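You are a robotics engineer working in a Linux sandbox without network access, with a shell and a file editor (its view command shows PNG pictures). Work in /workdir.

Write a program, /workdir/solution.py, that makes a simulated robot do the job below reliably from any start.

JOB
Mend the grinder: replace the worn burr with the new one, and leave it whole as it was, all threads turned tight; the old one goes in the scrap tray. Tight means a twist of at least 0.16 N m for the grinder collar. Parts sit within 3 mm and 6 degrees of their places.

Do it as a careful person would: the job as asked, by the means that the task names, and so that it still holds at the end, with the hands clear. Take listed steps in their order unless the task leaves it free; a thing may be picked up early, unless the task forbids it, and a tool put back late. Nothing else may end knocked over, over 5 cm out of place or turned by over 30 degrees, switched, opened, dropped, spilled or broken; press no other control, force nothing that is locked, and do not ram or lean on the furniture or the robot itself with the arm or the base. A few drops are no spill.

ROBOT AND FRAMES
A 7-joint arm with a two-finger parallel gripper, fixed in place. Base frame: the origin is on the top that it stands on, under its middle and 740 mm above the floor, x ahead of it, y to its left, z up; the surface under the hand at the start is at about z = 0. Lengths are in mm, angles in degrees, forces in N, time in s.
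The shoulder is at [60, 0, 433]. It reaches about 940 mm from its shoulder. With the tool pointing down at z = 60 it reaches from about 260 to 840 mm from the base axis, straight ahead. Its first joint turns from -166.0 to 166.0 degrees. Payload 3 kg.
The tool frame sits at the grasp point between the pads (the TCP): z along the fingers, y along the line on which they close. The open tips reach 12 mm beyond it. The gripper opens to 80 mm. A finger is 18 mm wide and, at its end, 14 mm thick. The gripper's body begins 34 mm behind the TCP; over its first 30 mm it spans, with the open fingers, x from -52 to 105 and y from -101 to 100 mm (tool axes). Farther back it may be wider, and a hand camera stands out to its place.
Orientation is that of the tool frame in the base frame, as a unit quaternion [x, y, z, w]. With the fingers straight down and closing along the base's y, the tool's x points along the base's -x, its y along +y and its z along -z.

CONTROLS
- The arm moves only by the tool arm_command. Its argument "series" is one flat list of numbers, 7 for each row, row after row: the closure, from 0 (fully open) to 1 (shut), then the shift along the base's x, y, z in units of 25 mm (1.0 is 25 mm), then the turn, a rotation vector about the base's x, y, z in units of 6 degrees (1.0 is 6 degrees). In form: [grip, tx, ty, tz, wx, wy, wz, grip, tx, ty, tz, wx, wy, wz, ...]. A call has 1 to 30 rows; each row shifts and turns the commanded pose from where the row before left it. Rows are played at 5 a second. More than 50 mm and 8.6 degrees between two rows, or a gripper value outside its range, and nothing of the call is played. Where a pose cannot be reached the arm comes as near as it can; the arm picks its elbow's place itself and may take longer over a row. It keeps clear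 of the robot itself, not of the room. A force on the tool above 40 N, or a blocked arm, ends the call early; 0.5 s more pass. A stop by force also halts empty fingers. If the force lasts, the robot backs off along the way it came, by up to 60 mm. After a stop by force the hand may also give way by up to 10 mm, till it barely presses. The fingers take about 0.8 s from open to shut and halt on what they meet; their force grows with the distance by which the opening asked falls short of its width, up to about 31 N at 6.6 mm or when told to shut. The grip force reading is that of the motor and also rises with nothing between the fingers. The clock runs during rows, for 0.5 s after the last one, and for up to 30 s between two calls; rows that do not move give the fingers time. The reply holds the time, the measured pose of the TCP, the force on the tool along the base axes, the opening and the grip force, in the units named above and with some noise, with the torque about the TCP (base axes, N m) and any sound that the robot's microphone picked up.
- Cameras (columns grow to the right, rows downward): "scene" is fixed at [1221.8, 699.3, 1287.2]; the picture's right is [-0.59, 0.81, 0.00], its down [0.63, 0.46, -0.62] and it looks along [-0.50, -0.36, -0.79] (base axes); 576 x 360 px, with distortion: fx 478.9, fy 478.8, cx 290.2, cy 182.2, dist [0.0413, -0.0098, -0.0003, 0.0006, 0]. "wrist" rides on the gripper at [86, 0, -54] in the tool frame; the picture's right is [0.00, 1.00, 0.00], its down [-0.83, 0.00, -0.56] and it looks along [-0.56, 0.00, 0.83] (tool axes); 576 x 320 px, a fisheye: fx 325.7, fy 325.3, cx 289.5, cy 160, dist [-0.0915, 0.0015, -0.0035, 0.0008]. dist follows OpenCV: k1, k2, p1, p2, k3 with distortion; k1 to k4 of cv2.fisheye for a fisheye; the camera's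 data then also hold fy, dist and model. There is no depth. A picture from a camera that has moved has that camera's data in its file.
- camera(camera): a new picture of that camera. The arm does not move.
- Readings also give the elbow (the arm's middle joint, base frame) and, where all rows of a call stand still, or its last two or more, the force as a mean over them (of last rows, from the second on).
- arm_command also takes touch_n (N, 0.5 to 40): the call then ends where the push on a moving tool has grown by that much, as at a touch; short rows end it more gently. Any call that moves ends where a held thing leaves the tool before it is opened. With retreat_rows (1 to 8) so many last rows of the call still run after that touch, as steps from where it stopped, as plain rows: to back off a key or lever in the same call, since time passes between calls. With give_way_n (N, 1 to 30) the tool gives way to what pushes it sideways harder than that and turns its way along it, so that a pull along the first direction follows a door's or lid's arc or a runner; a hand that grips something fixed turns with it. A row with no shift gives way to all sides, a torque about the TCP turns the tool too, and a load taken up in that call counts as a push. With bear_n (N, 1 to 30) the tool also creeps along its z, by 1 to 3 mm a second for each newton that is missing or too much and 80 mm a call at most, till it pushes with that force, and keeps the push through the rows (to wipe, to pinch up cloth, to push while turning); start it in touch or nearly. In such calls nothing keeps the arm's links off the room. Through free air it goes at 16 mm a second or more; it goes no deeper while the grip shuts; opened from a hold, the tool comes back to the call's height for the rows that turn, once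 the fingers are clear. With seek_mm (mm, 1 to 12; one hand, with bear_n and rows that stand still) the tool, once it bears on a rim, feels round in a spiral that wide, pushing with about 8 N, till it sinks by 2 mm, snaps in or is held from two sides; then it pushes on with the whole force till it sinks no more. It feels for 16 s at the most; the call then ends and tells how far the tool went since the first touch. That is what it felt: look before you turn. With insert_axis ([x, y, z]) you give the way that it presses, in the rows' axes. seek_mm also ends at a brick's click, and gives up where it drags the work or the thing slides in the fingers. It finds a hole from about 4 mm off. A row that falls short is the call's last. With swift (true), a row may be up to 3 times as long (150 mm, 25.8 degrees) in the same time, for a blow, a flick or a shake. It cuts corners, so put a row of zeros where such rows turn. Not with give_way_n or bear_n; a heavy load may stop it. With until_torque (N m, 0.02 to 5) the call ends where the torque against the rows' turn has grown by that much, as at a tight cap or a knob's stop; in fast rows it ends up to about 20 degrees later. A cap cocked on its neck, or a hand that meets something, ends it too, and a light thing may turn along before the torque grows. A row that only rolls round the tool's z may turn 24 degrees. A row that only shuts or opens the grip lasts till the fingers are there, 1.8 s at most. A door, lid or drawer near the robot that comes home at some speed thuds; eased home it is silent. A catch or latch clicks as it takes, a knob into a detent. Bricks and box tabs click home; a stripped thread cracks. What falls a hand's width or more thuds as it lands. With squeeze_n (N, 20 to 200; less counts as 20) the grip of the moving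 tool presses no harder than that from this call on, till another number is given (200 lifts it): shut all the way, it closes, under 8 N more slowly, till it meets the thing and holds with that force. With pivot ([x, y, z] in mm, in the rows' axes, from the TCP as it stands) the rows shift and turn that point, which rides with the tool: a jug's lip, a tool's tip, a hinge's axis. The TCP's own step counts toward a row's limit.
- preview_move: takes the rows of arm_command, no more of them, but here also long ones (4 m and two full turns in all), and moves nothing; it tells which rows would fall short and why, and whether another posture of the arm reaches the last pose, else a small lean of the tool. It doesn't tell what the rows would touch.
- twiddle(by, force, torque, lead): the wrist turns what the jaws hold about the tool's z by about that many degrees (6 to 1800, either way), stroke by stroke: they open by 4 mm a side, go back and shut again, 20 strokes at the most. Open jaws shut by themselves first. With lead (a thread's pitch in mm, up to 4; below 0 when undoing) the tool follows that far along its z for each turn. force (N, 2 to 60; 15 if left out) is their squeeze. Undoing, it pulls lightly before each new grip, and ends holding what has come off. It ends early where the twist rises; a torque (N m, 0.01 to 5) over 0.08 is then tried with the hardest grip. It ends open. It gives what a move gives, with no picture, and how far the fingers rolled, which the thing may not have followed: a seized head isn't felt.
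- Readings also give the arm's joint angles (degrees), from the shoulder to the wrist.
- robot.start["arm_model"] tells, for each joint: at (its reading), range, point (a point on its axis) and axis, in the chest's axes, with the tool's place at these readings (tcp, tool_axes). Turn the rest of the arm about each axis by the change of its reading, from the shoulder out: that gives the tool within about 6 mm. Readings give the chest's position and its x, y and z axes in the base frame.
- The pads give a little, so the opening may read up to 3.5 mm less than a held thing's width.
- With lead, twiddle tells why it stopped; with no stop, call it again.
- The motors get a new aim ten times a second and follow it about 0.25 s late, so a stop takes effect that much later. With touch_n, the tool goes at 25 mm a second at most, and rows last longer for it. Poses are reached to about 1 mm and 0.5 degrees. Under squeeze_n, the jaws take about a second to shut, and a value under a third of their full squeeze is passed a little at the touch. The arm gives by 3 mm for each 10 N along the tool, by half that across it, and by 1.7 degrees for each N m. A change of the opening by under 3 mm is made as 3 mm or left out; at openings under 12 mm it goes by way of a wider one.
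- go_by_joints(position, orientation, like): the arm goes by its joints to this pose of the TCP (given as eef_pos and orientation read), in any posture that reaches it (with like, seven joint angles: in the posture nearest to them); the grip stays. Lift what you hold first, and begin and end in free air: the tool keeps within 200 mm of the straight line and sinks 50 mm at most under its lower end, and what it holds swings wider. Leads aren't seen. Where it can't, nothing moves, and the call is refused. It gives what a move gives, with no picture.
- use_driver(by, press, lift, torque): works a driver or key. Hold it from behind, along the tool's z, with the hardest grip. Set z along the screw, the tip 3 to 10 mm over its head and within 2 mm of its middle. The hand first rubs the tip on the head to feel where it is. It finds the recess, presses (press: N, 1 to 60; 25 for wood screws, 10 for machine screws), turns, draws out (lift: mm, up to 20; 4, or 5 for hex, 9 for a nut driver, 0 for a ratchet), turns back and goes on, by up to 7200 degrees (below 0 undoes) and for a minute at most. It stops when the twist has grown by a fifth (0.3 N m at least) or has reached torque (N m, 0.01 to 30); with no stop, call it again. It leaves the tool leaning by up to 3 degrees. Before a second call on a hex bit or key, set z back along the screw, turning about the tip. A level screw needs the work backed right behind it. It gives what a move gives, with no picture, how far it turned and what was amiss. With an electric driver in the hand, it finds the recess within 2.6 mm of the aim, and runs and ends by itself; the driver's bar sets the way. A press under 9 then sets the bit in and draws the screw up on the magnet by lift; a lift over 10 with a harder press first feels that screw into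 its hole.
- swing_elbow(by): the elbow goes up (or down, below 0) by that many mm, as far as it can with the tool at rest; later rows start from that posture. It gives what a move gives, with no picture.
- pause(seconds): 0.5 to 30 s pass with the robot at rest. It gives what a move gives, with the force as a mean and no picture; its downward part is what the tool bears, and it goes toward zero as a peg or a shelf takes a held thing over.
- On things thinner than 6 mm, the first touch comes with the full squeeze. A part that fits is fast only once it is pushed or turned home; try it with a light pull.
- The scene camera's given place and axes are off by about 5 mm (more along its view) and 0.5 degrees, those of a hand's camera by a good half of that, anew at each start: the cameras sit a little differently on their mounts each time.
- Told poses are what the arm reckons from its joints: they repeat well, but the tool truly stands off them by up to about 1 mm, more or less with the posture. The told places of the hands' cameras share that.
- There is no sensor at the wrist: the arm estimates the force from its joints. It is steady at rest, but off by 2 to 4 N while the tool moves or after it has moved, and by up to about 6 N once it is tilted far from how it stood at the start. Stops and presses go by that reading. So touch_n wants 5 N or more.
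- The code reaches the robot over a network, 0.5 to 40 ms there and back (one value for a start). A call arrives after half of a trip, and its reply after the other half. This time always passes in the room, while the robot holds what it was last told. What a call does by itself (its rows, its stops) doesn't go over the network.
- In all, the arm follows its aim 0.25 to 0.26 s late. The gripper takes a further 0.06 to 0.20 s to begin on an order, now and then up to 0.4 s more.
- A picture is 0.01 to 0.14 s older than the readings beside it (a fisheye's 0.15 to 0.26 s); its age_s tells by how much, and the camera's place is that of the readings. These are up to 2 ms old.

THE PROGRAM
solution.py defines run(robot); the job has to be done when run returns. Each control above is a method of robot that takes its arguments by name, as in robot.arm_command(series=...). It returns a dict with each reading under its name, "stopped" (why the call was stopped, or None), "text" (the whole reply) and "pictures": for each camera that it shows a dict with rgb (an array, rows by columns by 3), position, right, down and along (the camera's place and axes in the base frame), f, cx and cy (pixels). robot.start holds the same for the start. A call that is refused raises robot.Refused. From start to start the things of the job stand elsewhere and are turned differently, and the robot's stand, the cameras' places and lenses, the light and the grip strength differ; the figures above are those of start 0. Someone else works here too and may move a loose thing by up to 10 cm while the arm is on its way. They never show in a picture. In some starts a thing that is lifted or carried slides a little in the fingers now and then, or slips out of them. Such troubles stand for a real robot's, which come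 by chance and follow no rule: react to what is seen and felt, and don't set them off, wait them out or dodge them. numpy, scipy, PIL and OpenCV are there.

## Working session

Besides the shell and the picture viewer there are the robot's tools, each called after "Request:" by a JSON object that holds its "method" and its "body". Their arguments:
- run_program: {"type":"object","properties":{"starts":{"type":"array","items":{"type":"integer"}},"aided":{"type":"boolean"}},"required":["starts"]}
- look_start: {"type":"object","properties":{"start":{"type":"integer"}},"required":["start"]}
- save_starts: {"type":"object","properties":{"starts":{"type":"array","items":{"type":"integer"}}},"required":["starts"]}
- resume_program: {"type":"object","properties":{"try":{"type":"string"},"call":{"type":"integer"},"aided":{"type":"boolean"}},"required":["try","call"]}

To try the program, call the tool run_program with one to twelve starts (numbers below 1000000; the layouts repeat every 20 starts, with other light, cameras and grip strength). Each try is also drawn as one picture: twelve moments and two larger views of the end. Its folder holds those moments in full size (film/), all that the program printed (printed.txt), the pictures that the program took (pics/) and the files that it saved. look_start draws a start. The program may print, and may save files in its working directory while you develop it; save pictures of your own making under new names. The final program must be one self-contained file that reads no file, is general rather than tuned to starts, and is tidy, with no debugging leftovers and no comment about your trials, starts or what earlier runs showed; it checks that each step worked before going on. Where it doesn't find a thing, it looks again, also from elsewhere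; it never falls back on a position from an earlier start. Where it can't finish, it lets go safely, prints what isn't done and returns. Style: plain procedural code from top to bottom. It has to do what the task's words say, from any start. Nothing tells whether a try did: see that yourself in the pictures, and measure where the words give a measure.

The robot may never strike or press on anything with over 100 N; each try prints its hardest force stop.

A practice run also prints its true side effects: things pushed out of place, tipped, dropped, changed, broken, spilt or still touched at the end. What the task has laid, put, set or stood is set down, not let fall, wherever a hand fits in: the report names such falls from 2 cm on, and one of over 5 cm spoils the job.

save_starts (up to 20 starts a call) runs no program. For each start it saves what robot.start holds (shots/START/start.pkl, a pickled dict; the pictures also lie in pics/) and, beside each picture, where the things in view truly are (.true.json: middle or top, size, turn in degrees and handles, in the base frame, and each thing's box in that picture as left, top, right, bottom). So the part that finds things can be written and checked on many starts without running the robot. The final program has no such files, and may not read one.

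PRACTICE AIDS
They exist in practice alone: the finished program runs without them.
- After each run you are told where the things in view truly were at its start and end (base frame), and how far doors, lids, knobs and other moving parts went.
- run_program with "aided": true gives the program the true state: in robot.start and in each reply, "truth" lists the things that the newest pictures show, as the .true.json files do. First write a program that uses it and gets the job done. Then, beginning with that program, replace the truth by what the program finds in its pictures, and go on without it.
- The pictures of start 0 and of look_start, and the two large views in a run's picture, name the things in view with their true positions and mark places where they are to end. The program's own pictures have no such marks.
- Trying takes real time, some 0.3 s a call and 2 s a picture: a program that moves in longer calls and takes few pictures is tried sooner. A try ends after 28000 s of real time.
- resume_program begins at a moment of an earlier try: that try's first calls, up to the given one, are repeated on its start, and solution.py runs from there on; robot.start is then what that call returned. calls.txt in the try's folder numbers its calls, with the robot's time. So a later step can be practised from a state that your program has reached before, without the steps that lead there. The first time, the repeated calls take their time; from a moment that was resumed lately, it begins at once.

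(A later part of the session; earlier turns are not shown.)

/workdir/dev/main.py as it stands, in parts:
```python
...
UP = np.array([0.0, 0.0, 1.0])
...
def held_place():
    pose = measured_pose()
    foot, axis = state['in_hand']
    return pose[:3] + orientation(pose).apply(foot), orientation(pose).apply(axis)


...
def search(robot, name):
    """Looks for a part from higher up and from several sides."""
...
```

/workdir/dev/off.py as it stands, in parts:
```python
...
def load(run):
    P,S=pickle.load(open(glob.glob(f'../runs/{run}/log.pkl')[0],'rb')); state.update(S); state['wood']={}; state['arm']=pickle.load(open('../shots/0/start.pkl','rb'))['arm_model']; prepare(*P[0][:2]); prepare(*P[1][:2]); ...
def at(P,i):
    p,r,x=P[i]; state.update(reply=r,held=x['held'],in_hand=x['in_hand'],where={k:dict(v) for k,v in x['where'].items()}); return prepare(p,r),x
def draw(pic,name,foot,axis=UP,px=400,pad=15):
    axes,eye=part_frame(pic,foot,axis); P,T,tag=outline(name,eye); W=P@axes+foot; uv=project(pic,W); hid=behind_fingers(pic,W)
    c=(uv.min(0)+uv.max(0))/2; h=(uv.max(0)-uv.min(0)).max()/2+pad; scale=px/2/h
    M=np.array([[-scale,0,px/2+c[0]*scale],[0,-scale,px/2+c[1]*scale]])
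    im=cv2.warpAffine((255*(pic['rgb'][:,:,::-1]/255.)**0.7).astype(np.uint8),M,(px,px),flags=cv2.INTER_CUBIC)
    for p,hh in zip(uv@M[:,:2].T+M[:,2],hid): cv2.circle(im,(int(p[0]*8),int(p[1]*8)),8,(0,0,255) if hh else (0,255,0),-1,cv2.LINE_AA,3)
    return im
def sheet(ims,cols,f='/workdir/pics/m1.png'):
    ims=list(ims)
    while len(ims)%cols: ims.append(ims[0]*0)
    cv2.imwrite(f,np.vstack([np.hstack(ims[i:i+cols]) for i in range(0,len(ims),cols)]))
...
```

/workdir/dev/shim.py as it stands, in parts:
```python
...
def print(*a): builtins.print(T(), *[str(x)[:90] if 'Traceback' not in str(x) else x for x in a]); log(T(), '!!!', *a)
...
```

```bash
cd /workdir/dev && sed -n 800,1172p main.py
```

```text
    if free and (not fit or free['foot'][2] > fit['foot'][2] + 1.8 and free['match'] > fit['match'] + 0.04):
        return free
    return fit


def sightings(pic, name, half):
    """Lists of fits of a part, for one way in which it may rest after the other, the likeliest first."""
    place = state['where'][name]
    spot = place['foot'] * FLAT
    if in_grinder(place):
        for span in (20, half):
            yield [find_in_grinder(pic, name, span)]
    if name != 'seat':
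        for span in (20, half):
            yield [find_upright(pic, name, spot + z * UP, span) for z in (0, TRAY_FLOOR)]
        if lean(place['axis']) > 3:
            yield [best_fit([find_leaning(pic, name, place['foot'], place['axis'])], 0.58)]
        if name == 'hopper':
            yield [find_lying(pic, spot, half)]
        yield [find_upright(pic, name, spot + GRINDER_TOP * UP, half)]
        yield [best_fit([find_leaning(pic, name, foot, UP)], 0.7) for foot in likely_places(pic, name, spot + 6 * UP, half)[:2]]


def recognise(pic, name, half):
    """The part in a picture, within half of where it is expected, or None."""
    for fits in sightings(pic, name, half):
        fit = best_fit([fit for fit in fits if fit and plausible(name, fit)])
        if fit:
            return fit
    return None


def search(robot, name):
    """Looks for a part from higher up and from several sides."""
    foot = state['where'][name]['foot']
    for point, height in ((foot, foot[2] + 260), (grinder_centre(), SURVEY_HEIGHT)):
        for turn in (90, 5, -75, 170):
            found = recognise(look_from(robot, overview_pose(point, min(height, SURVEY_HEIGHT), turn)), name, height)
            if found:
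                return found
    raise Stuck(f'the {name} was not found')


def grasp_choices(name):
    """The ways to take a part: the hand's yaw and pitch, the grip, and what speaks against each."""
    part, place = PARTS[name], state['where'][name]
    if in_grinder(place):
        return [(state['yaw'], 0, part, 0)]
    bearing = azimuth(place['foot'])
    if is_lying(place):
        mouth, foot = ((heading(place['axis']) + turn - bearing + 135) % 360 + bearing - 135 for turn in (0, 180))
        choices = [(yaw, pitch, dict(part, side=side * part['side']), 0)
                   for yaw, pitch in ((mouth, 38), (mouth, 50), (foot, -38)) for side in (1, -1)]
        return choices + [(mouth, -25, SPIGOT_GRIP, 25), (foot, 32, SPIGOT_GRIP, 25)]
    return [(yaw, pitch, dict(part, hold=part['hold'] + 0.11 * abs(pitch)), 0.03 * abs(yaw - place['yaw']) + (pitch and 14 + 0.5 * abs(pitch)))
            for yaw in (place['yaw'], *bearing + np.arange(-105, 196, 15)) for pitch in (0, 12, -12, 24, -24, 36, -36)]


def choose_grasp(name):
    """The best pose and grip for taking a part."""
    place, choices, poses = state['where'][name], grasp_choices(name), []
    for yaw, pitch, grip, _ in choices:
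        turn = turn_between(UP, UP if is_lying(place) else place['axis']) * orientation([0, 0, 0, yaw, pitch, 0])
        point = place['foot'] + place['axis'] * grip['hold'] + turn.apply([0, grip['side'], -5 * (grip is SPIGOT_GRIP)])
        poses.append(make_pose(point, turn, yaw))
    best = choose_pose(name, np.array(poses), np.array([choice[3] for choice in choices]))
    return poses[best], choices[best][2]


def locate(robot, name):
    """Finds a part from close above and returns its place."""
    place = state['where'][name]
    for _ in range(4):
        expected = place['foot']
        pic = look_from(robot, backed(choose_grasp(name)[0], 72))
        place.update(recognise(pic, name, 130) or search(robot, name))
        if np.linalg.norm(place['foot'] - expected) < 12:
            return place
    raise Setback(f'the {name} was not seen clearly')


def locate_in_grinder(robot, name):
    """Finds a part that sits in the grinder; the rest of the grinder has moved along with it."""
    others = [place for other, place in state['where'].items() if other != name and in_grinder(place)]
    before = state['where'][name]['foot']
    shift = (locate(robot, name)['foot'] - before) * FLAT
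    for place in others:
        place['foot'] = place['foot'] + shift


def is_seated(name, height):
    place, support = state['where'][name], state['where'][PARTS[name]['over']]
    return abs(place['foot'][2] - height) < 2.5 and lean(place['axis']) < 4 and apart(place['foot'], support['foot']) < 3


# ---------------------------------------------------------------- taking and leaving a part

def close_on(robot, name, pose, grip):
    """Goes down round the part and grips it."""
    state['closure'], state['grip'] = 1 - grip['open'] / 80, grip
    travel(robot, backed(pose, 32))
    if not move(robot, backed(pose, 32), pose, step=4, touch_n=7) and np.linalg.norm(measured_pose()[:3] - pose[:3]) > 3:
        raise Setback(f'the fingers met something beside the {name}')
    if not max(grip['width'] - 4, 0.5) < set_opening(robot, 0) < grip['width'] + 4:
        set_opening(robot, grip['open'])
        raise Setback(f'the fingers did not close on the {name}')


def unscrew(robot, pose):
    """Turns the collar back stroke by stroke, pulling lightly, until it lifts off its thread."""
    stroke = 160
    start = pose + [0, 0, 2, -stroke / 2, 0, 0]
    for _ in range(10):
        set_opening(robot, 80)
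        move(robot, start, rest=1)
        move(robot, start, rest=1)
        set_opening(robot, 0)
        record_grip(pose[:3] * FLAT + (resting_height('collar') - 0.5) * UP, UP)
        if not move(robot, measured_pose() + [0, 0, stroke / 360 * THREAD_PITCH + 1, stroke, 0, 0]):
            break
        if rise(robot, 8, step=1.5, touch_n=8):
            state['screwed'] = False
            return
    set_opening(robot, 80)
    raise Setback('the collar did not come off its thread')


def pick_up(robot, name):
    place = state['where'][name]
    if in_grinder(place) and not place['fell']:
        locate_in_grinder(robot, name)
    else:
        locate(robot, name)
    pose, grip = choose_grasp(name)
    close_on(robot, name, pose, grip)
    record_grip(place['foot'], place['axis'])
    if name == 'collar' and state['screwed']:
        unscrew(robot, pose)
    state['in_hand'][:, 1] = -grip['side'], 0
    state['held'] = name
    for force in (12, 25):
        if rise(robot, 22, step=4, touch_n=force):
            rise(robot, HOVER - 22, step=8)
            return
    state['held'] = None
    set_opening(robot, grip['open'])
    raise Setback(f'the {name} did not come free')


def check_grip(robot):
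    """Measures in a picture how the part sits in the fingers, in case it has slid or turned between them."""
    name, pic = state['held'], take_picture(robot)
    foot, axis = held_place()
    fit = fit_part(pic, name, foot, axis, (1.5, 0.7, 0, 0, 0, 0), (5, 3, 2), pic['tool'])
    starts = [(pic['tool'] @ [x, 0, z], Rotation.from_rotvec(pic['tool'][:, 1] * turn, degrees=True))
              for x, z in ((0, 0), (0, 5), (0, 10), (0, 15), (-5, 4), (5, 4)) for turn in (0, -9, 9, -18, 18)]
    slid = best_fit([fit_part(pic, name, pic['tcp'] + shift + turn.apply(foot - pic['tcp']), turn.apply(axis),
                              (3, 0.7, 3, 0.7, 5, 0), (8, 5, 3, 2), pic['tool']) for shift, turn in starts])
    if slid['match'] > fit['match'] + 0.08:
        fit = slid
    if fit['match'] > 0.5:
        record_grip(fit['foot'], fit['axis'])


def resting_poses(feet, yaws):
    """The poses of the tool that stand the held part on the feet, or lay it there if it is the hopper held by its spigot."""
    foot, axis = state['in_hand']
    carried = DOWN.apply(axis)
    wanted = lying_axis(heading(carried)) if state['grip'] is SPIGOT_GRIP else UP
    poses = make_pose(np.zeros(3), turn_between(carried, wanted) * DOWN, 0) + np.array(yaws)[..., None] * np.eye(6)[3]
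    poses[..., :3] = feet - orientation(poses).apply(foot)
    return poses


def set_down(robot, foot, yaw, shifts):
    """Lowers the held part onto foot, trying the small shifts until it gets all the way down, and lets go."""
    name = state['held']
    for shift in shifts:
        travel(robot, resting_poses(foot + HOVER * UP, yaw))
        check_grip(robot)
        pose = resting_poses(foot + shift, yaw)
        above = shifted(pose, 18 * UP)
        if move(robot, shifted(pose, HOVER * UP), above, step=4, rest=2, touch_n=7):
            if move(robot, above, shifted(pose, -8 * UP), step=2, touch_n=6):
                break
            if measured_pose()[2] < pose[2] + 2.2:
                state['where'][name].update(foot=foot, axis=held_place()[1] if state['grip'] is SPIGOT_GRIP else UP, yaw=yaw, fell=False)
                state['held'] = None
                set_opening(robot, state['grip']['open'])
                back_off(robot, 30)
                return
        rise(robot, pose[2] + HOVER - measured_pose()[2], step=6)
    raise Setback(f'the {name} did not go down into its place')


def choose_spot(feet, costs):
    """Of the given feet, the best for setting down the held part, and the hand's yaw there.

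    A lying hopper is best laid with its mouth away from the robot, where the hand can reach into it.
    """
    turns = np.arange(-90, 181, 30)
    yaws = (azimuth(feet)[:, None] + turns).ravel()
    feet = np.repeat(feet, len(turns), 0)
    poses = resting_poses(feet, yaws)
    away = (orientation(poses).apply(state['in_hand'][1]) * outward(feet)).sum(1)
    best = choose_pose(state['held'], poses, np.repeat(costs, len(turns)) + 0.03 * np.abs(yaws - state['yaw']) - 40 * away)
    return feet[best], yaws[best]


def park(robot):
    """Sets the held part down on a bare spot, out of the way of the other things."""
    name, grid, tray = state['held'], state['grid'], state['tray']['middle']
    radius, height = size(name)
    bare = 10 * ndimage.distance_transform_edt((obstacle_heights(name) == 0) & (apart(grid, tray) > 70))
    distance, reach = apart(grid, grinder_centre()), apart(grid, SHOULDER)
    fit = (bare > radius + 15) & (state['inland'] > radius + 45) & (distance > radius + 110) & (distance < 350) & (reach > 330) & (reach < 740)
    fit[::2] = fit[:, ::2] = False
    if not fit.any():
        raise Stuck(f'there is no room to put the {name} down')
    feet = grid[fit] + LYING_FOOT * UP * (state['grip'] is SPIGOT_GRIP)
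    costs = 0.03 * distance[fit] + 0.2 * np.maximum(radius + 80 - state['inland'][fit], 0) + 0.1 * np.maximum(420 - reach[fit], 0)
    for other in (tray, *(place['foot'] for other, place in state['where'].items() if other != name)):
        costs += 0.2 * np.maximum((200 if height > 60 else 130) - apart(feet, other), 0)
    set_down(robot, *choose_spot(feet, costs), np.zeros((2, 3)))


# ---------------------------------------------------------------- the steps of the job

def stands_on_bench(place):
    return abs(place['foot'][2]) < 3 and lean(place['axis']) < 6


def put_aside(robot, name):
    place = state['where'][name]
    if not state['held']:
        if place['fell'] and stands_on_bench(locate(robot, name)):
            return
        pick_up(robot, name)
    park(robot)
    if not stands_on_bench(locate(robot, name)):
        raise Setback(f'the {name} does not stand on the bench')


def locate_tray(robot):
    """Finds the tray from above and returns its middle."""
    for height, turn in ((190, 45), (190, 135), (300, -45), (300, 90), (SURVEY_HEIGHT, 5), (SURVEY_HEIGHT, 170)):
        near = state['tray']['middle']
        found = find_tray(look_from(robot, overview_pose(near, height, turn)), near, 300)
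        if found:
            state['tray'] = found
            if found['shown'] > 0.8:
                return found['middle']
    raise Setback('the scrap tray was not seen')


def scrap(robot, name):
    if not state['held']:
        pick_up(robot, name)
    shifts = np.vstack([np.zeros(3), circle(12, 0, 6)])
    set_down(robot, *choose_spot(locate_tray(robot) + shifts, apart(shifts, shifts[0])), np.zeros((2, 3)))
    foot = locate(robot, name)['foot']
    pic = take_picture(robot)
    if share(pic, is_yellow(pic), foot + circle(30, 0, 40)) < 0.4:
        raise Setback(f'the {name} is not in the tray')


def build_in(robot, name):
    place, over = state['where'][name], PARTS[name]['over']
    if state['held']:
        park(robot)
    elif in_grinder(place):
        locate(robot, name)
        if is_seated(name, resting_height(name)):
            return
        if in_grinder(place):
            put_aside(robot, name)
    locate_in_grinder(robot, over)
    pick_up(robot, name)
    for _ in range(2):
        if lean(-state['in_hand'][1]) > 6:
            park(robot)
            pick_up(robot, name)
    foot = state['where'][over]['foot'] * FLAT + resting_height(name) * UP
    set_down(robot, foot, state['yaw'], np.vstack([np.zeros((2, 3)), circle(1.3, 0, 5)]))
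    locate(robot, name)
    if not is_seated(name, resting_height(name)):
        raise Setback(f'the {name} does not sit right')


def feels_tight(robot):
    """Turns the collar on in small steps and tells whether it then bears the tightening torque at rest."""
    set_opening(robot, 0)
    slack = note(robot.pause(seconds=0.5))['ft_torque'][2]
    for _ in range(25):
        move(robot, measured_pose() - [0, 0, 0, 1, 0, 0], rest=2)
        if state['reply']['ft_torque'][2] - slack > TIGHT_TORQUE:
            return True
    return False


def tighten(robot, name):
    place = state['where'][name]
    locate_in_grinder(robot, name)
    close_on(robot, name, shifted(choose_grasp(name)[0], -2 * UP), PARTS[name])
    state['screwed'] = True
    for _ in range(4):
        if 'twist' in note(robot.twiddle(by=1400, force=30, lead=THREAD_PITCH, torque=TIGHT_TORQUE))['text']:
            break
    set_opening(robot, 80)
    place['foot'] = place['foot'] * FLAT + PARTS[name]['home'] * UP
    move(robot, choose_grasp(name)[0], rest=2)
    tight = feels_tight(robot)
    set_opening(robot, 80)
    back_off(robot, 30)
    locate_in_grinder(robot, name)
    if not tight or not is_seated(name, PARTS[name]['home']):
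        raise Setback(f'the {name} is not tight')


def persist(robot, step, *names):
    """Repeats a step after each setback, avoiding the poses that have led to one."""
    state.update(failed=[], chosen=None)
    for _ in range(8):
        try:
            return step(robot, *names)
        except Setback as setback:
            reason = str(setback)
            print(f'{reason}; trying again')
            if state['chosen'] is not None:
                state['failed'].append(state['chosen'])
            try:
                back_off(robot, 30)
            except Setback:
                pass
    raise Stuck(reason)


def let_go(robot):
    """Sets down what the hand still holds, on a bare spot if it can, else on whatever lies under it."""
    try:
        park(robot)
    except (Setback, Stuck):
        state['held'] = None
        rise(robot, 10 - measured_pose()[2], step=4, touch_n=6)
        set_opening(robot, state['grip']['open'])


def run(robot):
    state.clear()
    state.update(reply=robot.start, arm=robot.start['arm_model'], wood={}, held=None, grip=None, closure=0, screwed=True)
    steps = [('put the lid aside', put_aside, 'lid'),
             ('put the hopper aside', put_aside, 'hopper'),
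             ('unscrew the collar', put_aside, 'collar'),
             ('put the ring aside', put_aside, 'ring'),
             ('scrap the worn burr', scrap, 'worn burr'),
             ('put in the new burr', build_in, 'new burr'),
             ('put back the ring', build_in, 'ring'),
             ('put back the collar', build_in, 'collar'),
             ('tighten the collar', tighten, 'collar'),
             ('put back the hopper', build_in, 'hopper'),
             ('put back the lid', build_in, 'lid')]
    try:
        persist(robot, survey)
        while steps:
            persist(robot, *steps[0][1:])
            steps.pop(0)
        print('The grinder is mended.')
    except (Stuck, robot.Refused) as reason:
        print(f'Giving up: {reason}. Not done:', ', '.join(step[0] for step in steps))
        if state['held']:
            let_go(robot)
    state['held'] = None
    back_off(robot, 100)
```

```bash
cd /workdir/dev && cat shim.py off.py ed.py && cat t26.py | head -50
```

```text
# ======== development logging ========
import pickle, time, traceback, functools
np.set_printoptions(precision=1, suppress=True, linewidth=200)
LOG = dict(pics=[], truth={}, calls=0)
NAMES = {'lid': 'hopper lid', 'hopper': 'bean hopper', 'collar': 'grinder collar', 'ring': 'pressure ring', 'worn burr': 'worn burr', 'new burr': 'new burr'}
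USUAL = ('time','eef_pos','orientation','contact_force','ft_torque','opening','finger_force','joint angles','elbow','chest position','chest axes',"joints allow a turn about the tool's z of",'mean force','hardest press of base, trunk or arm so far','stops so far')
import builtins
LINES = []
def log(*a): LINES.append(' '.join(str(x) for x in a))
def print(*a): builtins.print(T(), *[str(x)[:90] if 'Traceback' not in str(x) else x for x in a]); log(T(), '!!!', *a)
def T(): return '[%d %.0fs]' % (LOG['calls'], state['reply']['time'])
def true_of(name):
    t = LOG['truth'].get(NAMES.get(name))
    return '' if not t else 'TRUE %s z%s tilt %s' % (t['centre'][:2], t['foot_top_z'], t['tilt'])
class Spy:
    def __init__(self, robot): self.robot = robot; self.start = robot.start; self.Refused = robot.Refused
    def __getattr__(self, key):
        def call(**kw):
            before = state['reply']['joint angles']
            try: r = getattr(self.robot, key)(**kw)
            except self.Refused as e:
                log('   ', T(), key, 'REFUSED', e); raise
            if key == 'go_by_joints' and max(abs(before[2]), abs(before[4]), abs(r['joint angles'][2])) > 22: log('   ', T(), 'straighten', np.round(before), np.round(r['joint angles']))
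            LOG['calls'] += 1
            if key == 'camera': LOG['truth'] = {t['name']: t for t in r.get('truth', []) if 'centre' in t}
            elif key != 'preview_move':
                extra = [l[:150] for l in r['text'].split('\n') if l.split(':')[0] not in USUAL and l.strip()]
                extra = [l for l in extra if 'changed by as much as was asked' not in l]
                if extra: log('   ', T(), key, r['eef_pos'], 'op', r['opening'], 'F', r['contact_force'], extra)
            return r
        return call
def wrap(name, after):
    inner = globals()[name]
    def outer(*a, **k):
        r = inner(*a, **k); after(r, *a, **k); return r
    globals()[name] = outer
def fmt(f): return 'None' if not f else '%s lean %s m %.2f' % (f['foot'], np.degrees(f['axis'][:2]), f.get('match', -1))
def _pic(pic, robot, camera='wrist'):
    LOG['pics'].append(({k: v for k, v in pic.items() if k not in ('light', 'tint')}, {k: v for k, v in state['reply'].items() if k not in ('pictures', 'truth', 'text')},
                        dict(call=LOG['calls'], truth=LOG['truth'], held=state['held'], in_hand=state.get('in_hand'), where={k: dict(v) for k, v in state.get('where', {}).items()})))
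wrap('take_picture', _pic)
wrap('recognise', lambda r, pic, name, half: log(T(), 'pic', len(LOG['pics']) - 1, 'see', name, fmt(r), true_of(name)))
wrap('survey', lambda r, robot: log(T(), 'survey mount', state['mount'], 'G', grinder_centre(), 'tray', state['tray']['middle'], 'burr', fmt(state['where']['new burr']), state['reply']['joint angles']))
wrap('close_on', lambda r, robot, name, pose, grip: log(T(), 'grip', name, pose, 'err', measured_pose() - pose, 'op', state['reply']['opening'], 'j', np.round(state['reply']['joint angles'])))
_check = check_grip
def check_grip(robot):
    before = state['in_hand'].copy(); _check(robot)
    log(T(), 'pic', len(LOG['pics']) - 1, 'held', state['held'], state['in_hand'][0], np.degrees(state['in_hand'][1][:2]), 'change', state['in_hand'][0] - before[0], 'at', held_place()[0], true_of(state['held']))
_move = move
def move(robot, *w, **k):
    r = _move(robot, *w, **k)
    if k.get('touch_n') == 6: log(T(), '   down', r, measured_pose()[:3] - w[-1][:3] - 8 * UP, 'F', state['reply']['contact_force'], w[-1], np.round(state['reply']['joint angles']))
    elif not r: log(T(), '   stop', k, measured_pose() - w[-1])
    return r
wrap('feels_tight', lambda r, robot: log(T(), 'tight', r, state['reply']['ft_torque'], measured_pose()[3] - state['yaw']))
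wrap('find_tray', lambda r, pic, near, half: half == 300 and log(T(), 'tray', r and (r['middle'], r['shown'])))
_run = run
def run(robot):
    t = time.time()
    try:
        _run(Spy(robot))
    except Exception:
        print(traceback.format_exc())
    print('real %.0f s, cpu %.0f' % (time.time() - t, time.process_time()))
    open('log.txt', 'w').write('\n'.join(LINES) + '\n')
    pickle.dump((LOG['pics'], {k: v for k, v in state.items() if k != 'reply'}), open('log.pkl', 'wb'))
import pickle,sys,glob,time
from main import *
import main
np.set_printoptions(precision=1, suppress=True, linewidth=200)
def load(run):
    P,S=pickle.load(open(glob.glob(f'../runs/{run}/log.pkl')[0],'rb')); state.update(S); state['wood']={}; state['arm']=pickle.load(open('../shots/0/start.pkl','rb'))['arm_model']; prepare(*P[0][:2]); prepare(*P[1][:2]); return P
def at(P,i):
    p,r,x=P[i]; state.update(reply=r,held=x['held'],in_hand=x['in_hand'],where={k:dict(v) for k,v in x['where'].items()}); return prepare(p,r),x
def draw(pic,name,foot,axis=UP,px=400,pad=15):
    axes,eye=part_frame(pic,foot,axis); P,T,tag=outline(name,eye); W=P@axes+foot; uv=project(pic,W); hid=behind_fingers(pic,W)
    c=(uv.min(0)+uv.max(0))/2; h=(uv.max(0)-uv.min(0)).max()/2+pad; scale=px/2/h
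    M=np.array([[-scale,0,px/2+c[0]*scale],[0,-scale,px/2+c[1]*scale]])
    im=cv2.warpAffine((255*(pic['rgb'][:,:,::-1]/255.)**0.7).astype(np.uint8),M,(px,px),flags=cv2.INTER_CUBIC)
    for p,hh in zip(uv@M[:,:2].T+M[:,2],hid): cv2.circle(im,(int(p[0]*8),int(p[1]*8)),8,(0,0,255) if hh else (0,255,0),-1,cv2.LINE_AA,3)
    return im
def sheet(ims,cols,f='/workdir/pics/m1.png'):
    ims=list(ims)
    while len(ims)%cols: ims.append(ims[0]*0)
    cv2.imwrite(f,np.vstack([np.hstack(ims[i:i+cols]) for i in range(0,len(ims),cols)]))
def mapimg(h=None,marks=()):
    h=state['heights'] if h is None else h
    im=cv2.applyColorMap(np.uint8(np.clip(h/300*255,0,255)),cv2.COLORMAP_JET); im[(h==0)]=(200,200,200); im[(state['inland']==0)&(h==0)]=(90,90,90)
    im=cv2.resize(im,None,fx=3,fy=3,interpolation=cv2.INTER_NEAREST); o=state['grid'][0,0]
    px=lambda p:(int((p[0]-o[0])*.3+1),int((p[1]-o[1])*.3+1))
    for r in (300,720): cv2.circle(im,px(SHOULDER),int(r*.3),(0,0,0),1)
    for p,r,c in marks: cv2.circle(im,px(p),int(r*.3),c,1)
    return im[::-1].copy()
import re
class Ed:
    def __init__(self, f='main.py'): self.f=f; self.s=open(f).read()
    def fn(self, name, new):
        m=re.search(r'^def %s\(.*?(?=\n\n\n|\Z)'%name, self.s, re.S|re.M); assert m, name
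        end=m.end()+(3 if not new else 0)
        self.s=self.s[:m.start()]+new.strip('\n')+self.s[end:]
    def rep(self, a, b, n=1):
        assert self.s.count(a)>=1, a
        assert n==0 or self.s.count(a)==n, (a, self.s.count(a))
        self.s=self.s.replace(a,b)
    def save(self): open(self.f,'w').write(self.s.rstrip('\n')+'\n')
from off import *
def ld(r):
    P=load(r); m=state['tray']
    if not isinstance(m,dict):
        c=np.array([[-70,-60],[70,-60],[70,60],[-70,60.]])+m[:2]; state['tray']=dict(middle=m,walls=np.linspace(c,np.roll(c,1,0),20).reshape(-1,2))
    state.update(failed=[],grip=None); return P
P=ld('022_start0')
for i in range(15,24):
    pic,x=at(P,i); t=time.time()
    f=recognise(pic,'hopper',130 if i==15 else 260 if i<20 else 480); print(i,f and (f['foot'],f['axis'],round(f['match'],2)),'%.1fs'%(time.time()-t))
    if f: keep=f
state['where']['hopper'].update(keep)
for h in range(0,360,30):
    state['where']['hopper']['axis']=lying_axis(h)
    try:
        p,g=choose_grasp('hopper'); j=solve_joints(p[None])[0]
        print(h,p,g['side'],g['width'],np.round(j[0]),clearances(distance_field('hopper'),p[None],j,g['open']).min())
    except Setback as e: print(h,e)
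for r in ('022_start10','022_start15','022_start19','022_start18','022_start2','022_start4','022_start16','022_start6'):
    P=ld(r); pic,x=at(P,27); state['held']=None; t=time.time()
    p,g=choose_grasp('new burr'); j=solve_joints(p[None])[0]
    print(r,'rho %d az %d'%(apart(p,SHOULDER),azimuth(p)),p,np.round(j[0]),'room %.0f'%clearances(distance_field('new burr'),p[None],j,g['open']).min(),'%.1fs'%(time.time()-t)); t=time.time()
    goal=within_reach(backed(p,72)[None])[0][0]; w=route(goal,25)
    print('   ',[(int(apart(q,SHOULDER)),int(q[2])) for q in [measured_pose(),*w[::max(1,len(w)//6)],w[-1],goal]],'%.1fs'%(time.time()-t))
```

```bash
cd /workdir/runs && grep -n "new burr" 025_start35/log.txt | cut -c1-230 | head -40; echo; grep -n "new burr" 025_start21/log.txt | cut -c1-230 | head -30
```

```text
35:[187 330s] pic 29 see new burr [ 159.5 -173.4    0. ] lean [0. 0.] m 0.56 TRUE [160.0, -173.0] z[0.0, 24.0] tilt 0
36:[191 336s] grip new burr [ 159.5 -173.4   32.5  -60.1   36.    -0. ] err [-0.2 -0.2  0.3  0.5  0.1  0.5] op 40.2 j [-59.  35.  -1. 157.   2.  24.  -2.]
37:[198 350s] pic 30 held new burr [-26.4  -0.   20.9] [47.6 -0. ] change [-7.1 -0.  -5.7] at [ 522.2 -147.9   38.8] TRUE [514.0, -146.0] z[38.0, 63.0] tilt 0
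39:[204 359s] pic 31 held new burr [-26.8   0.   18.9] [52.3 -0. ] change [-0.4  0.1 -2. ] at [ 514.8 -146.2   38.5] TRUE [509.0, -144.0] z[32.0, 71.0] tilt 20
41:[207 366s] !!! the new burr did not go down into its place; trying again
42:[208 367s] !!! the place of the new burr is out of reach; trying again
43:[209 369s] !!! the place of the new burr is out of reach; trying again
44:[210 370s] !!! the place of the new burr is out of reach; trying again
45:[211 371s] !!! the place of the new burr is out of reach; trying again
46:[212 372s] !!! the place of the new burr is out of reach; trying again
47:[213 374s] !!! the place of the new burr is out of reach; trying again
48:[214 375s] !!! the place of the new burr is out of reach; trying again
49:[215 376s] !!! Giving up: the place of the new burr is out of reach. Not done: put in the new burr, put back the ring, put back the collar, tighten the collar, put back the hopper, put back the lid

37:[190 326s] pic 29 see new burr [268.6 220.4   0. ] lean [0. 0.] m 0.81 TRUE [269.0, 221.0] z[0.0, 24.0] tilt 0
38:[195 334s] !!! the fingers did not close on the new burr; trying again
40:[203 345s] pic 31 see new burr [169.5 216.8   0. ] lean [0. 0.] m 0.73 TRUE [171.0, 216.0] z[0.0, 24.0] tilt 0
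41:[207 352s] pic 32 see new burr [171.1 215.8   0. ] lean [0. 0.] m 0.69 TRUE [171.0, 216.0] z[0.0, 24.0] tilt 0
42:[211 360s] grip new burr [171.1 215.8  32.5  47.8  36.   -0. ] err [ 0.1  0.6 -0.3 -0.1  0.4 -0.1] op 41.0 j [ 52.  36.   6. 150.   5.  30.   5.]
43:[217 372s] pic 33 held new burr [-26.4  -0.1  26.5] [41.3 -0. ] change [-7.7 -0.1  0.3] at [330.  536.6  32.2] TRUE [325.0, 533.0] z[37.0, 61.0] tilt 0
46:[227 395s] pic 34 see new burr [323.6 532.    0. ] lean [0. 0.] m 0.73 TRUE [324.0, 533.0] z[0.0, 24.0] tilt 0
47:[231 402s] grip new burr [323.6 532.   29.8 213.6 -12.    0. ] err [ 0.9 -0.4  0.5  0.1 -0.3  0.2] op 41.0 j [  56.   53.    6.  101.    1.   37. -154.]
48:[236 408s] pic 35 held new burr [ 6.   0.  29.7] [-12.2  -0. ] change [0.1 0.  0. ] at [346.1 533.   37.1] TRUE [347.0, 533.0] z[37.0, 61.0] tilt 0
50:[243 419s] pic 36 see new burr [346.4 533.7   0. ] lean [0. 0.] m 0.72 TRUE [347.0, 534.0] z[0.0, 24.0] tilt 0
51:[247 425s] grip new burr [346.4 533.7  29.8 211.8 -12.    0. ] err [ 0.5  0.2  0.2 -0.1 -0.4 -0.2] op 41.0 j [  54.   55.    7.   98.    0.   39. -153.]
52:[252 435s] pic 37 held new burr [ 6.1 -0.2 29.4] [-12.3  -0. ] change [ 0.2 -0.2  0. ] at [276.5 401.9 142.3] TRUE [277.0, 402.0] z[142.0, 166.0] tilt 0
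54:[260 446s] pic 38 see new burr [276.  402.6 105. ] lean [0. 0.] m 0.94 TRUE [276.0, 403.0] z[105.0, 129.0] tilt 0
55:[263 448s] pic 39 see new burr [276.  403.1 105. ] lean [0. 0.] m 0.92 TRUE [276.0, 403.0] z[105.0, 129.0] tilt 0
```

```bash
cd /workdir/runs && for d in 025_start* 022_start*; do grep " held " $d/log.txt | awk -v d=$d '{print d, $0}' ; done | python3 -c "
import sys,re
for l in sys.stdin:
    m=re.search(r'change \[(.*?)\]',l)
    v=[float(x) for x in m.group(1).split()]
    if abs(v[0])>1.5 or abs(v[2])>0.5: print(l.strip()[:220])
"
```

```text
025_start0 [207 356s] pic 31 held new burr [-2.2 -0.  28.3] [6.1 0.5] change [-2.4 -0.3 -0.1] at [470.5 162.6 143.1] TRUE [470.0, 161.0] z[141.0, 169.0] tilt 6
025_start0 [310 578s] pic 46 held hopper [ -0.8 -43.6  80.7] [-0.4 -0.6] change [-0.6  1.2 -0.7] at [468.5 161.6 181.7] TRUE [469.0, 161.0] z[181.0, 270.0] tilt 1
025_start0 [332 615s] pic 50 held lid [-0.4  0.5 27. ] [-0.7 -0.1] change [0.2 0.5 1.8] at [469.  161.1 260.3] TRUE [470.0, 161.0] z[260.0, 290.0] tilt 0
025_start21 [176 305s] pic 25 held worn burr [ 0.2 -0.2 28. ] [0.2 0.1] change [ 0.1 -0.2 -0.7] at [480.9 526.3  42.8] TRUE [481.0, 526.0] z[42.0, 66.0] tilt 0
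025_start21 [217 372s] pic 33 held new burr [-26.4  -0.1  26.5] [41.3 -0. ] change [-7.7 -0.1  0.3] at [330.  536.6  32.2] TRUE [325.0, 533.0] z[37.0, 61.0] tilt 0
025_start22 [66 102s] pic 15 held hopper [ -0.2 -43.9  93. ] [ 0.  -0.5] change [-0.3  0.9 12.4] at [ 672.7 -404.9   25.6] TRUE [672.0, -405.0] z[24.0, 114.0] tilt 1Traceback (most recent call last):
  File "<string>", line 5, in <module>
    v=[float(x) for x in m.group(1).split()]
                         ^^^^^^^
AttributeError: 'NoneType' object has no attribute 'group'
```

```bash
cd /workdir/runs && for d in 025_start* 022_start* 021_start* 020_start*; do [ -f $d/log.txt ] && grep " held " $d/log.txt | awk -v d=$d '{print d, $0}' ; done | python3 -c "
import sys,re
for l in sys.stdin:
    m=re.search(r'change \[(.*?)\]',l)
    if not m: continue
    v=[float(x) for x in m.group(1).split()]
    if abs(v[0])>1.5 or abs(v[2])>0.5: print(l.strip()[:200])
"
cd /workdir/dev && cat > t27.py <<'E'
from off import *
ims=[]
for r,ii in (('025_start35',(29,30,31)),('025_start21',(32,33,35)),('025_start0',(31,))):
    P=load(r)
    for i in ii:
        pic,x=at(P,i)
        if x['held']:
            f,a=held_place()
        else:
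            t=x['truth']['new burr']; f=np.array([*t['centre'][:2],0.]); a=UP
        ims.append(draw(pic,'new burr',f,a,330,30))
sheet(ims,4)
E
python3 t27.py
```

```text
025_start0 [207 356s] pic 31 held new burr [-2.2 -0.  28.3] [6.1 0.5] change [-2.4 -0.3 -0.1] at [470.5 162.6 143.1] TRUE [470.0, 161.0] z[141.0, 169.0] tilt 6
025_start0 [310 578s] pic 46 held hopper [ -0.8 -43.6  80.7] [-0.4 -0.6] change [-0.6  1.2 -0.7] at [468.5 161.6 181.7] TRUE [469.0, 161.0] z[181.0, 270.0] tilt 1
025_start0 [332 615s] pic 50 held lid [-0.4  0.5 27. ] [-0.7 -0.1] change [0.2 0.5 1.8] at [469.  161.1 260.3] TRUE [470.0, 161.0] z[260.0, 290.0] tilt 0
025_start21 [176 305s] pic 25 held worn burr [ 0.2 -0.2 28. ] [0.2 0.1] change [ 0.1 -0.2 -0.7] at [480.9 526.3  42.8] TRUE [481.0, 526.0] z[42.0, 66.0] tilt 0
025_start21 [217 372s] pic 33 held new burr [-26.4  -0.1  26.5] [41.3 -0. ] change [-7.7 -0.1  0.3] at [330.  536.6  32.2] TRUE [325.0, 533.0] z[37.0, 61.0] tilt 0
025_start22 [66 102s] pic 15 held hopper [ -0.2 -43.9  93. ] [ 0.  -0.5] change [-0.3  0.9 12.4] at [ 672.7 -404.9   25.6] TRUE [672.0, -405.0] z[24.0, 114.0] tilt 1
025_start24 [68 102s] pic 15 held hopper [ -0.4 -44.6  80.5] [-0.3 -0.1] change [-0.5  0.2 -0.6] at [245.3 713.6  37.9] TRUE [246.0, 714.0] z[37.0, 126.0] tilt 0
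025_start26 [69 103s] pic 15 held hopper [  0.  -44.1  80.2] [-0.3 -0.2] change [-0.4  0.7 -0.7] at [201.  697.2  38.3] TRUE [203.0, 698.0] z[37.0, 126.0] tilt 1
025_start26 [304 572s] pic 46 held hopper [  0.3 -44.1  80.7] [-0.5 -0.2] change [-0.3  0.7 -0.6] at [309.  368.2 181.4] TRUE [310.0, 367.0] z[180.0, 269.0] tilt 0
025_start30 [68 98s] pic 15 held hopper [ -0.8 -43.8  81. ] [ 0.  -0.4] change [-0.3  1.  -0.8] at [758.8 200.8  38.7] TRUE [759.0, 200.0] z[37.0, 126.0] tilt 1
025_start35 [198 350s] pic 30 held new burr [-26.4  -0.   20.9] [47.6 -0. ] change [-7.1 -0.  -5.7] at [ 522.2 -147.9   38.8] TRUE [514.0, -146.0] z[38.0, 63.0] tilt 0
025_start35 [204 359s] pic 31 held new burr [-26.8   0.   18.9] [52.3 -0. ] change [-0.4  0.1 -2. ] at [ 514.8 -146.2   38.5] TRUE [509.0, -144.0] z[32.0, 71.0] tilt 20
025_start37 [179 316s] pic 25 held worn burr [-0.   0.1 28.3] [1.3 0.1] change [-0.5  0.1 -0.6] at [ 14.3 322.6  42.2] TRUE [14.0, 324.0] z[41.0, 66.0] tilt 1
025_start37 [332 642s] pic 49 held lid [ 0.1  0.2 25. ] [-0.5 -0.1] change [0.  0.2 0.7] at [219.2 445.1 261.2] TRUE [219.0, 446.0] z[262.0, 291.0] tilt 0
025_start39 [66 97s] pic 15 held hopper [ -1.5 -44.2  81.1] [ 0.4 -0.2] change [-1.3  0.6 -0.6] at [ 84.1 334.3  37.9] TRUE [84.0, 334.0] z[37.0, 126.0] tilt 0
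025_start39 [129 232s] pic 18 held collar [-0.7  0.4 34.8] [ 0.3 -0.3] change [-0.4  0.4 -1.1] at [384.2 633.8  38.8] TRUE [385.0, 634.0] z[38.0, 86.0] tilt 0
025_start39 [195 341s] pic 30 held new burr [-0.1  0.1 28.2] [ 0.3 -0. ] change [ 0.1  0.1 -0.7] at [274.8 401.3 144.2] TRUE [275.0, 401.0] z[144.0, 168.0] tilt 0
025_start39 [311 590s] pic 49 held lid [ 0.   0.2 25.4] [-1.1 -0.1] change [0.1 0.2 1. ] at [275.1 403.2 261.2] TRUE [275.0, 404.0] z[262.0, 291.0] tilt 0
025_start58 [153 278s] pic 21 held ring [-0.2 -0.5 13.9] [0.3 0. ] change [-0.2 -0.5 -0.6] at [710.3 340.   38.2] TRUE [710.0, 340.0] z[38.0, 54.0] tilt 0
025_start58 [176 316s] pic 25 held worn burr [-0.1 -0.4 27.5] [-0.1  0.1] change [ 0.4 -0.4 -0.7] at [712.3  32.2  43.1] TRUE [712.0, 32.0] z[42.0, 67.0] tilt 0
025_start58 [293 571s] pic 44 held hopper [ -0.6 -44.4  79.8] [-0.1 -0.3] change [-0.8  0.4 -0.7] at [479.6  91.1 181.6] TRUE [479.0, 90.0] z[181.0, 269.0] tilt 0
022_start18 [119 253s] pic 21 held ring [-0.5 -0.4 15.5] [ 0.5 -0.2] change [-0.4 -0.4 -0.6] at [770.8 160.6  37.1] TRUE [770.0, 161.0] z[37.0, 53.0] tilt 0
022_start18 [160 329s] pic 30 held new burr [ 6.7  0.2 28.4] [-11.6  -0.2] change [ 0.3  0.2 -0.6] at [479.5  88.8 143.4] TRUE [479.0, 88.0] z[143.0, 167.0] tilt 0
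022_start19 [161 324s] pic 31 held new burr [ 5.9  0.1 28.5] [-11.4   0. ] change [-0.3  0.1 -0.8] at [165.5 572.9  38.9] TRUE [166.0, 573.0] z[38.0, 62.0] tilt 0
022_start19 [176 357s] pic 34 held new burr [ 6.1  0.2 28.9] [-11.6   0.2] change [ 0.2  0.2 -0.6] at [275.6 402.3 142.9] TRUE [276.0, 402.0] z[142.0, 167.0] tilt 0
022_start4 [45 82s] pic 15 held hopper [ -1.2 -44.6  80.6] [0.2 0. ] change [-1.6  0.2 -0.2] at [ 84.  314.1  39.7] TRUE [85.0, 313.0] z[39.0, 128.0] tilt 0
022_start9 [426 945s] pic 92 held hopper [ -0.9 -44.1  80.9] [ 0.  -0.5] change [-1.1  0.7 -0.7] at [ 445.9 -218.5  181.3] TRUE [446.0, -218.0] z[180.0, 269.0] tilt 1
021_start14 [153 293s] pic 30 held new burr [ 6.7 -0.3 31.9] [-14.3  -0.3] change [ 1.1 -0.4  2.9] at [420.8 209.8 139.9] TRUE [421.0, 210.0] z[138.0, 165.0] tilt 3
021_start15 [498 336s] pic 36 held new burr [-4.7  0.3 28.1] [ 8.6 -0.7] change [ 2.4  0.5 -1.5] at [ 400.8 -275.3  145.2] TRUE [400.0, -276.0] z[144.0, 172.0] tilt 4
021_start15 [503 343s] pic 37 held new burr [-2.6  0.3 27.9] [ 2.4 -0.8] change [ 2.  -0.  -0.2] at [ 400.9 -276.3  143.9] TRUE [401.0, -276.0] z[141.0, 171.0] tilt 7
021_start38 [269 560s] pic 53 held lid [ 4.2  3.1 28.2] [-2.1 -7. ] change [3.8 3.1 2.7] at [476.3  89.  259.1] TRUE [481.0, 90.0] z[249.0, 278.0] tilt 0
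021_start38 [274 568s] pic 54 held lid [-0.4 -0.3 38.3] [ 0.3 -0.3] change [-4.6 -3.4 10.1] at [487.9  92.1 252.6] TRUE [485.0, 92.0] z[245.0, 289.0] tilt 8
```

View /workdir/pics/m1.png

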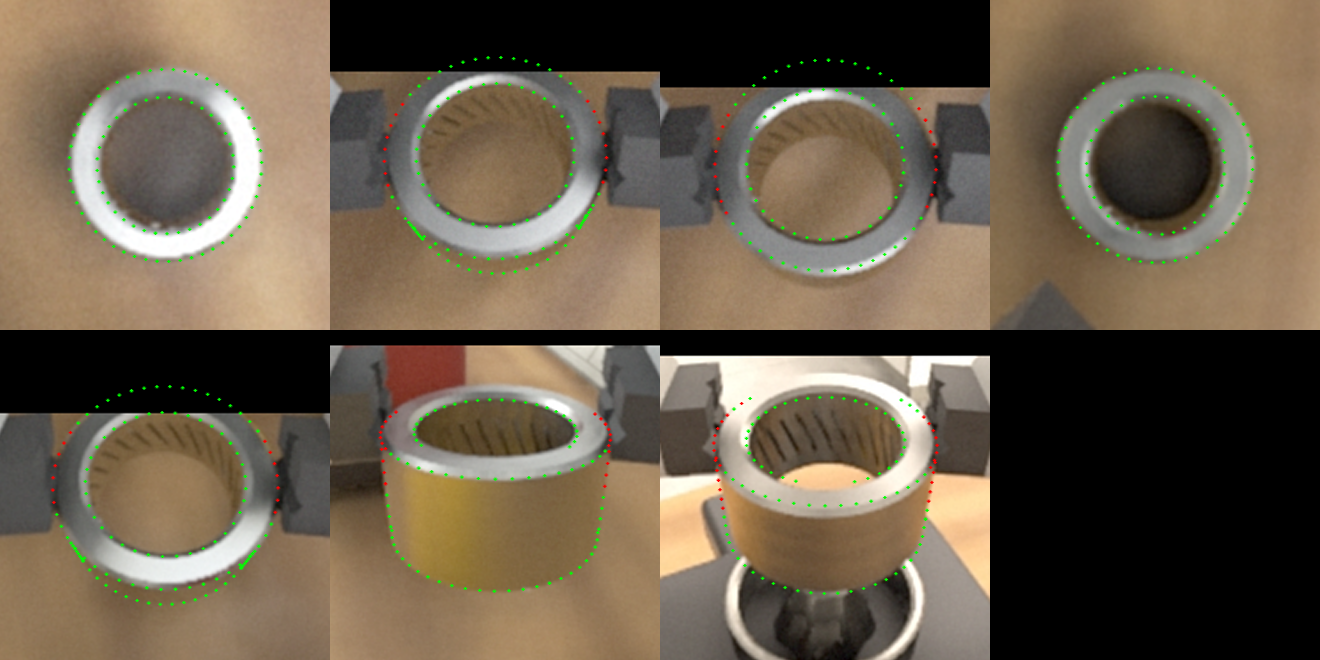

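```bash
cd /workdir/runs && grep -n -B3 -A6 "robot's body" 025_start24/log.txt | cut -c1-330 | head -50; grep -c "robot's body" 02[1-5]_start*/log.txt | grep -v ":0"
```

```text
37-[182 319s] pic 26 see worn burr [480.3 527.8   4. ] lean [0. 0.] m 0.87 TRUE [481.0, 527.0] z[4.0, 28.0] tilt 0
38-[186 325s] pic 28 see seat [275.7 402.5 105. ] lean [0. 0.] m 0.91 
39-[189 329s] pic 29 see new burr [206.  287.1   0. ] lean [0. 0.] m 0.73 TRUE [206.0, 287.0] z[0.0, 24.0] tilt 0
40:    [192 332s] arm_command [206.0, 287.0, 54.2] op 61.7 F [-0.3, 0.4, 0.9] ["out of reach, approached as far as the arm can: row 4 (row 4: the arm would meet the robot's body; short by 4.0 mm and 0.0 degrees)"]
41-[192 333s]    stop {'step': 4, 'touch_n': 7} [-0.  -0.1 25.7  0.1  0.4 -0.1]
42-[192 333s] !!! the fingers met something beside the new burr; trying again
43-[196 338s] pic 30 see seat [275.6 402.5 105. ] lean [0. 0.] m 0.90 
44-[199 342s] pic 31 see new burr [205.6 287.2   0. ] lean [0. 0.] m 0.66 TRUE [206.0, 287.0] z[0.0, 24.0] tilt 0
45-[203 349s] grip new burr [205.6 287.2  28.5  93.1   0.    0. ] err [-0.1  0.4  0.1 -0.1  0.1  0.1] op 41.5 j [ 64.  39.  -1. 157.  -2. -16. -28.]
46-    [205 351s] arm_command [205.4, 287.4, 53.4] op 7.7 F [2.0, 1.7, 1.3] ['stopped in row 1: the held thing left the tool; the commanded pose is now the measured one']
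021_start38/log.txt:1
022_start18/log.txt:1
022_start19/log.txt:8
022_start4/log.txt:12
025_start24/log.txt:1
```

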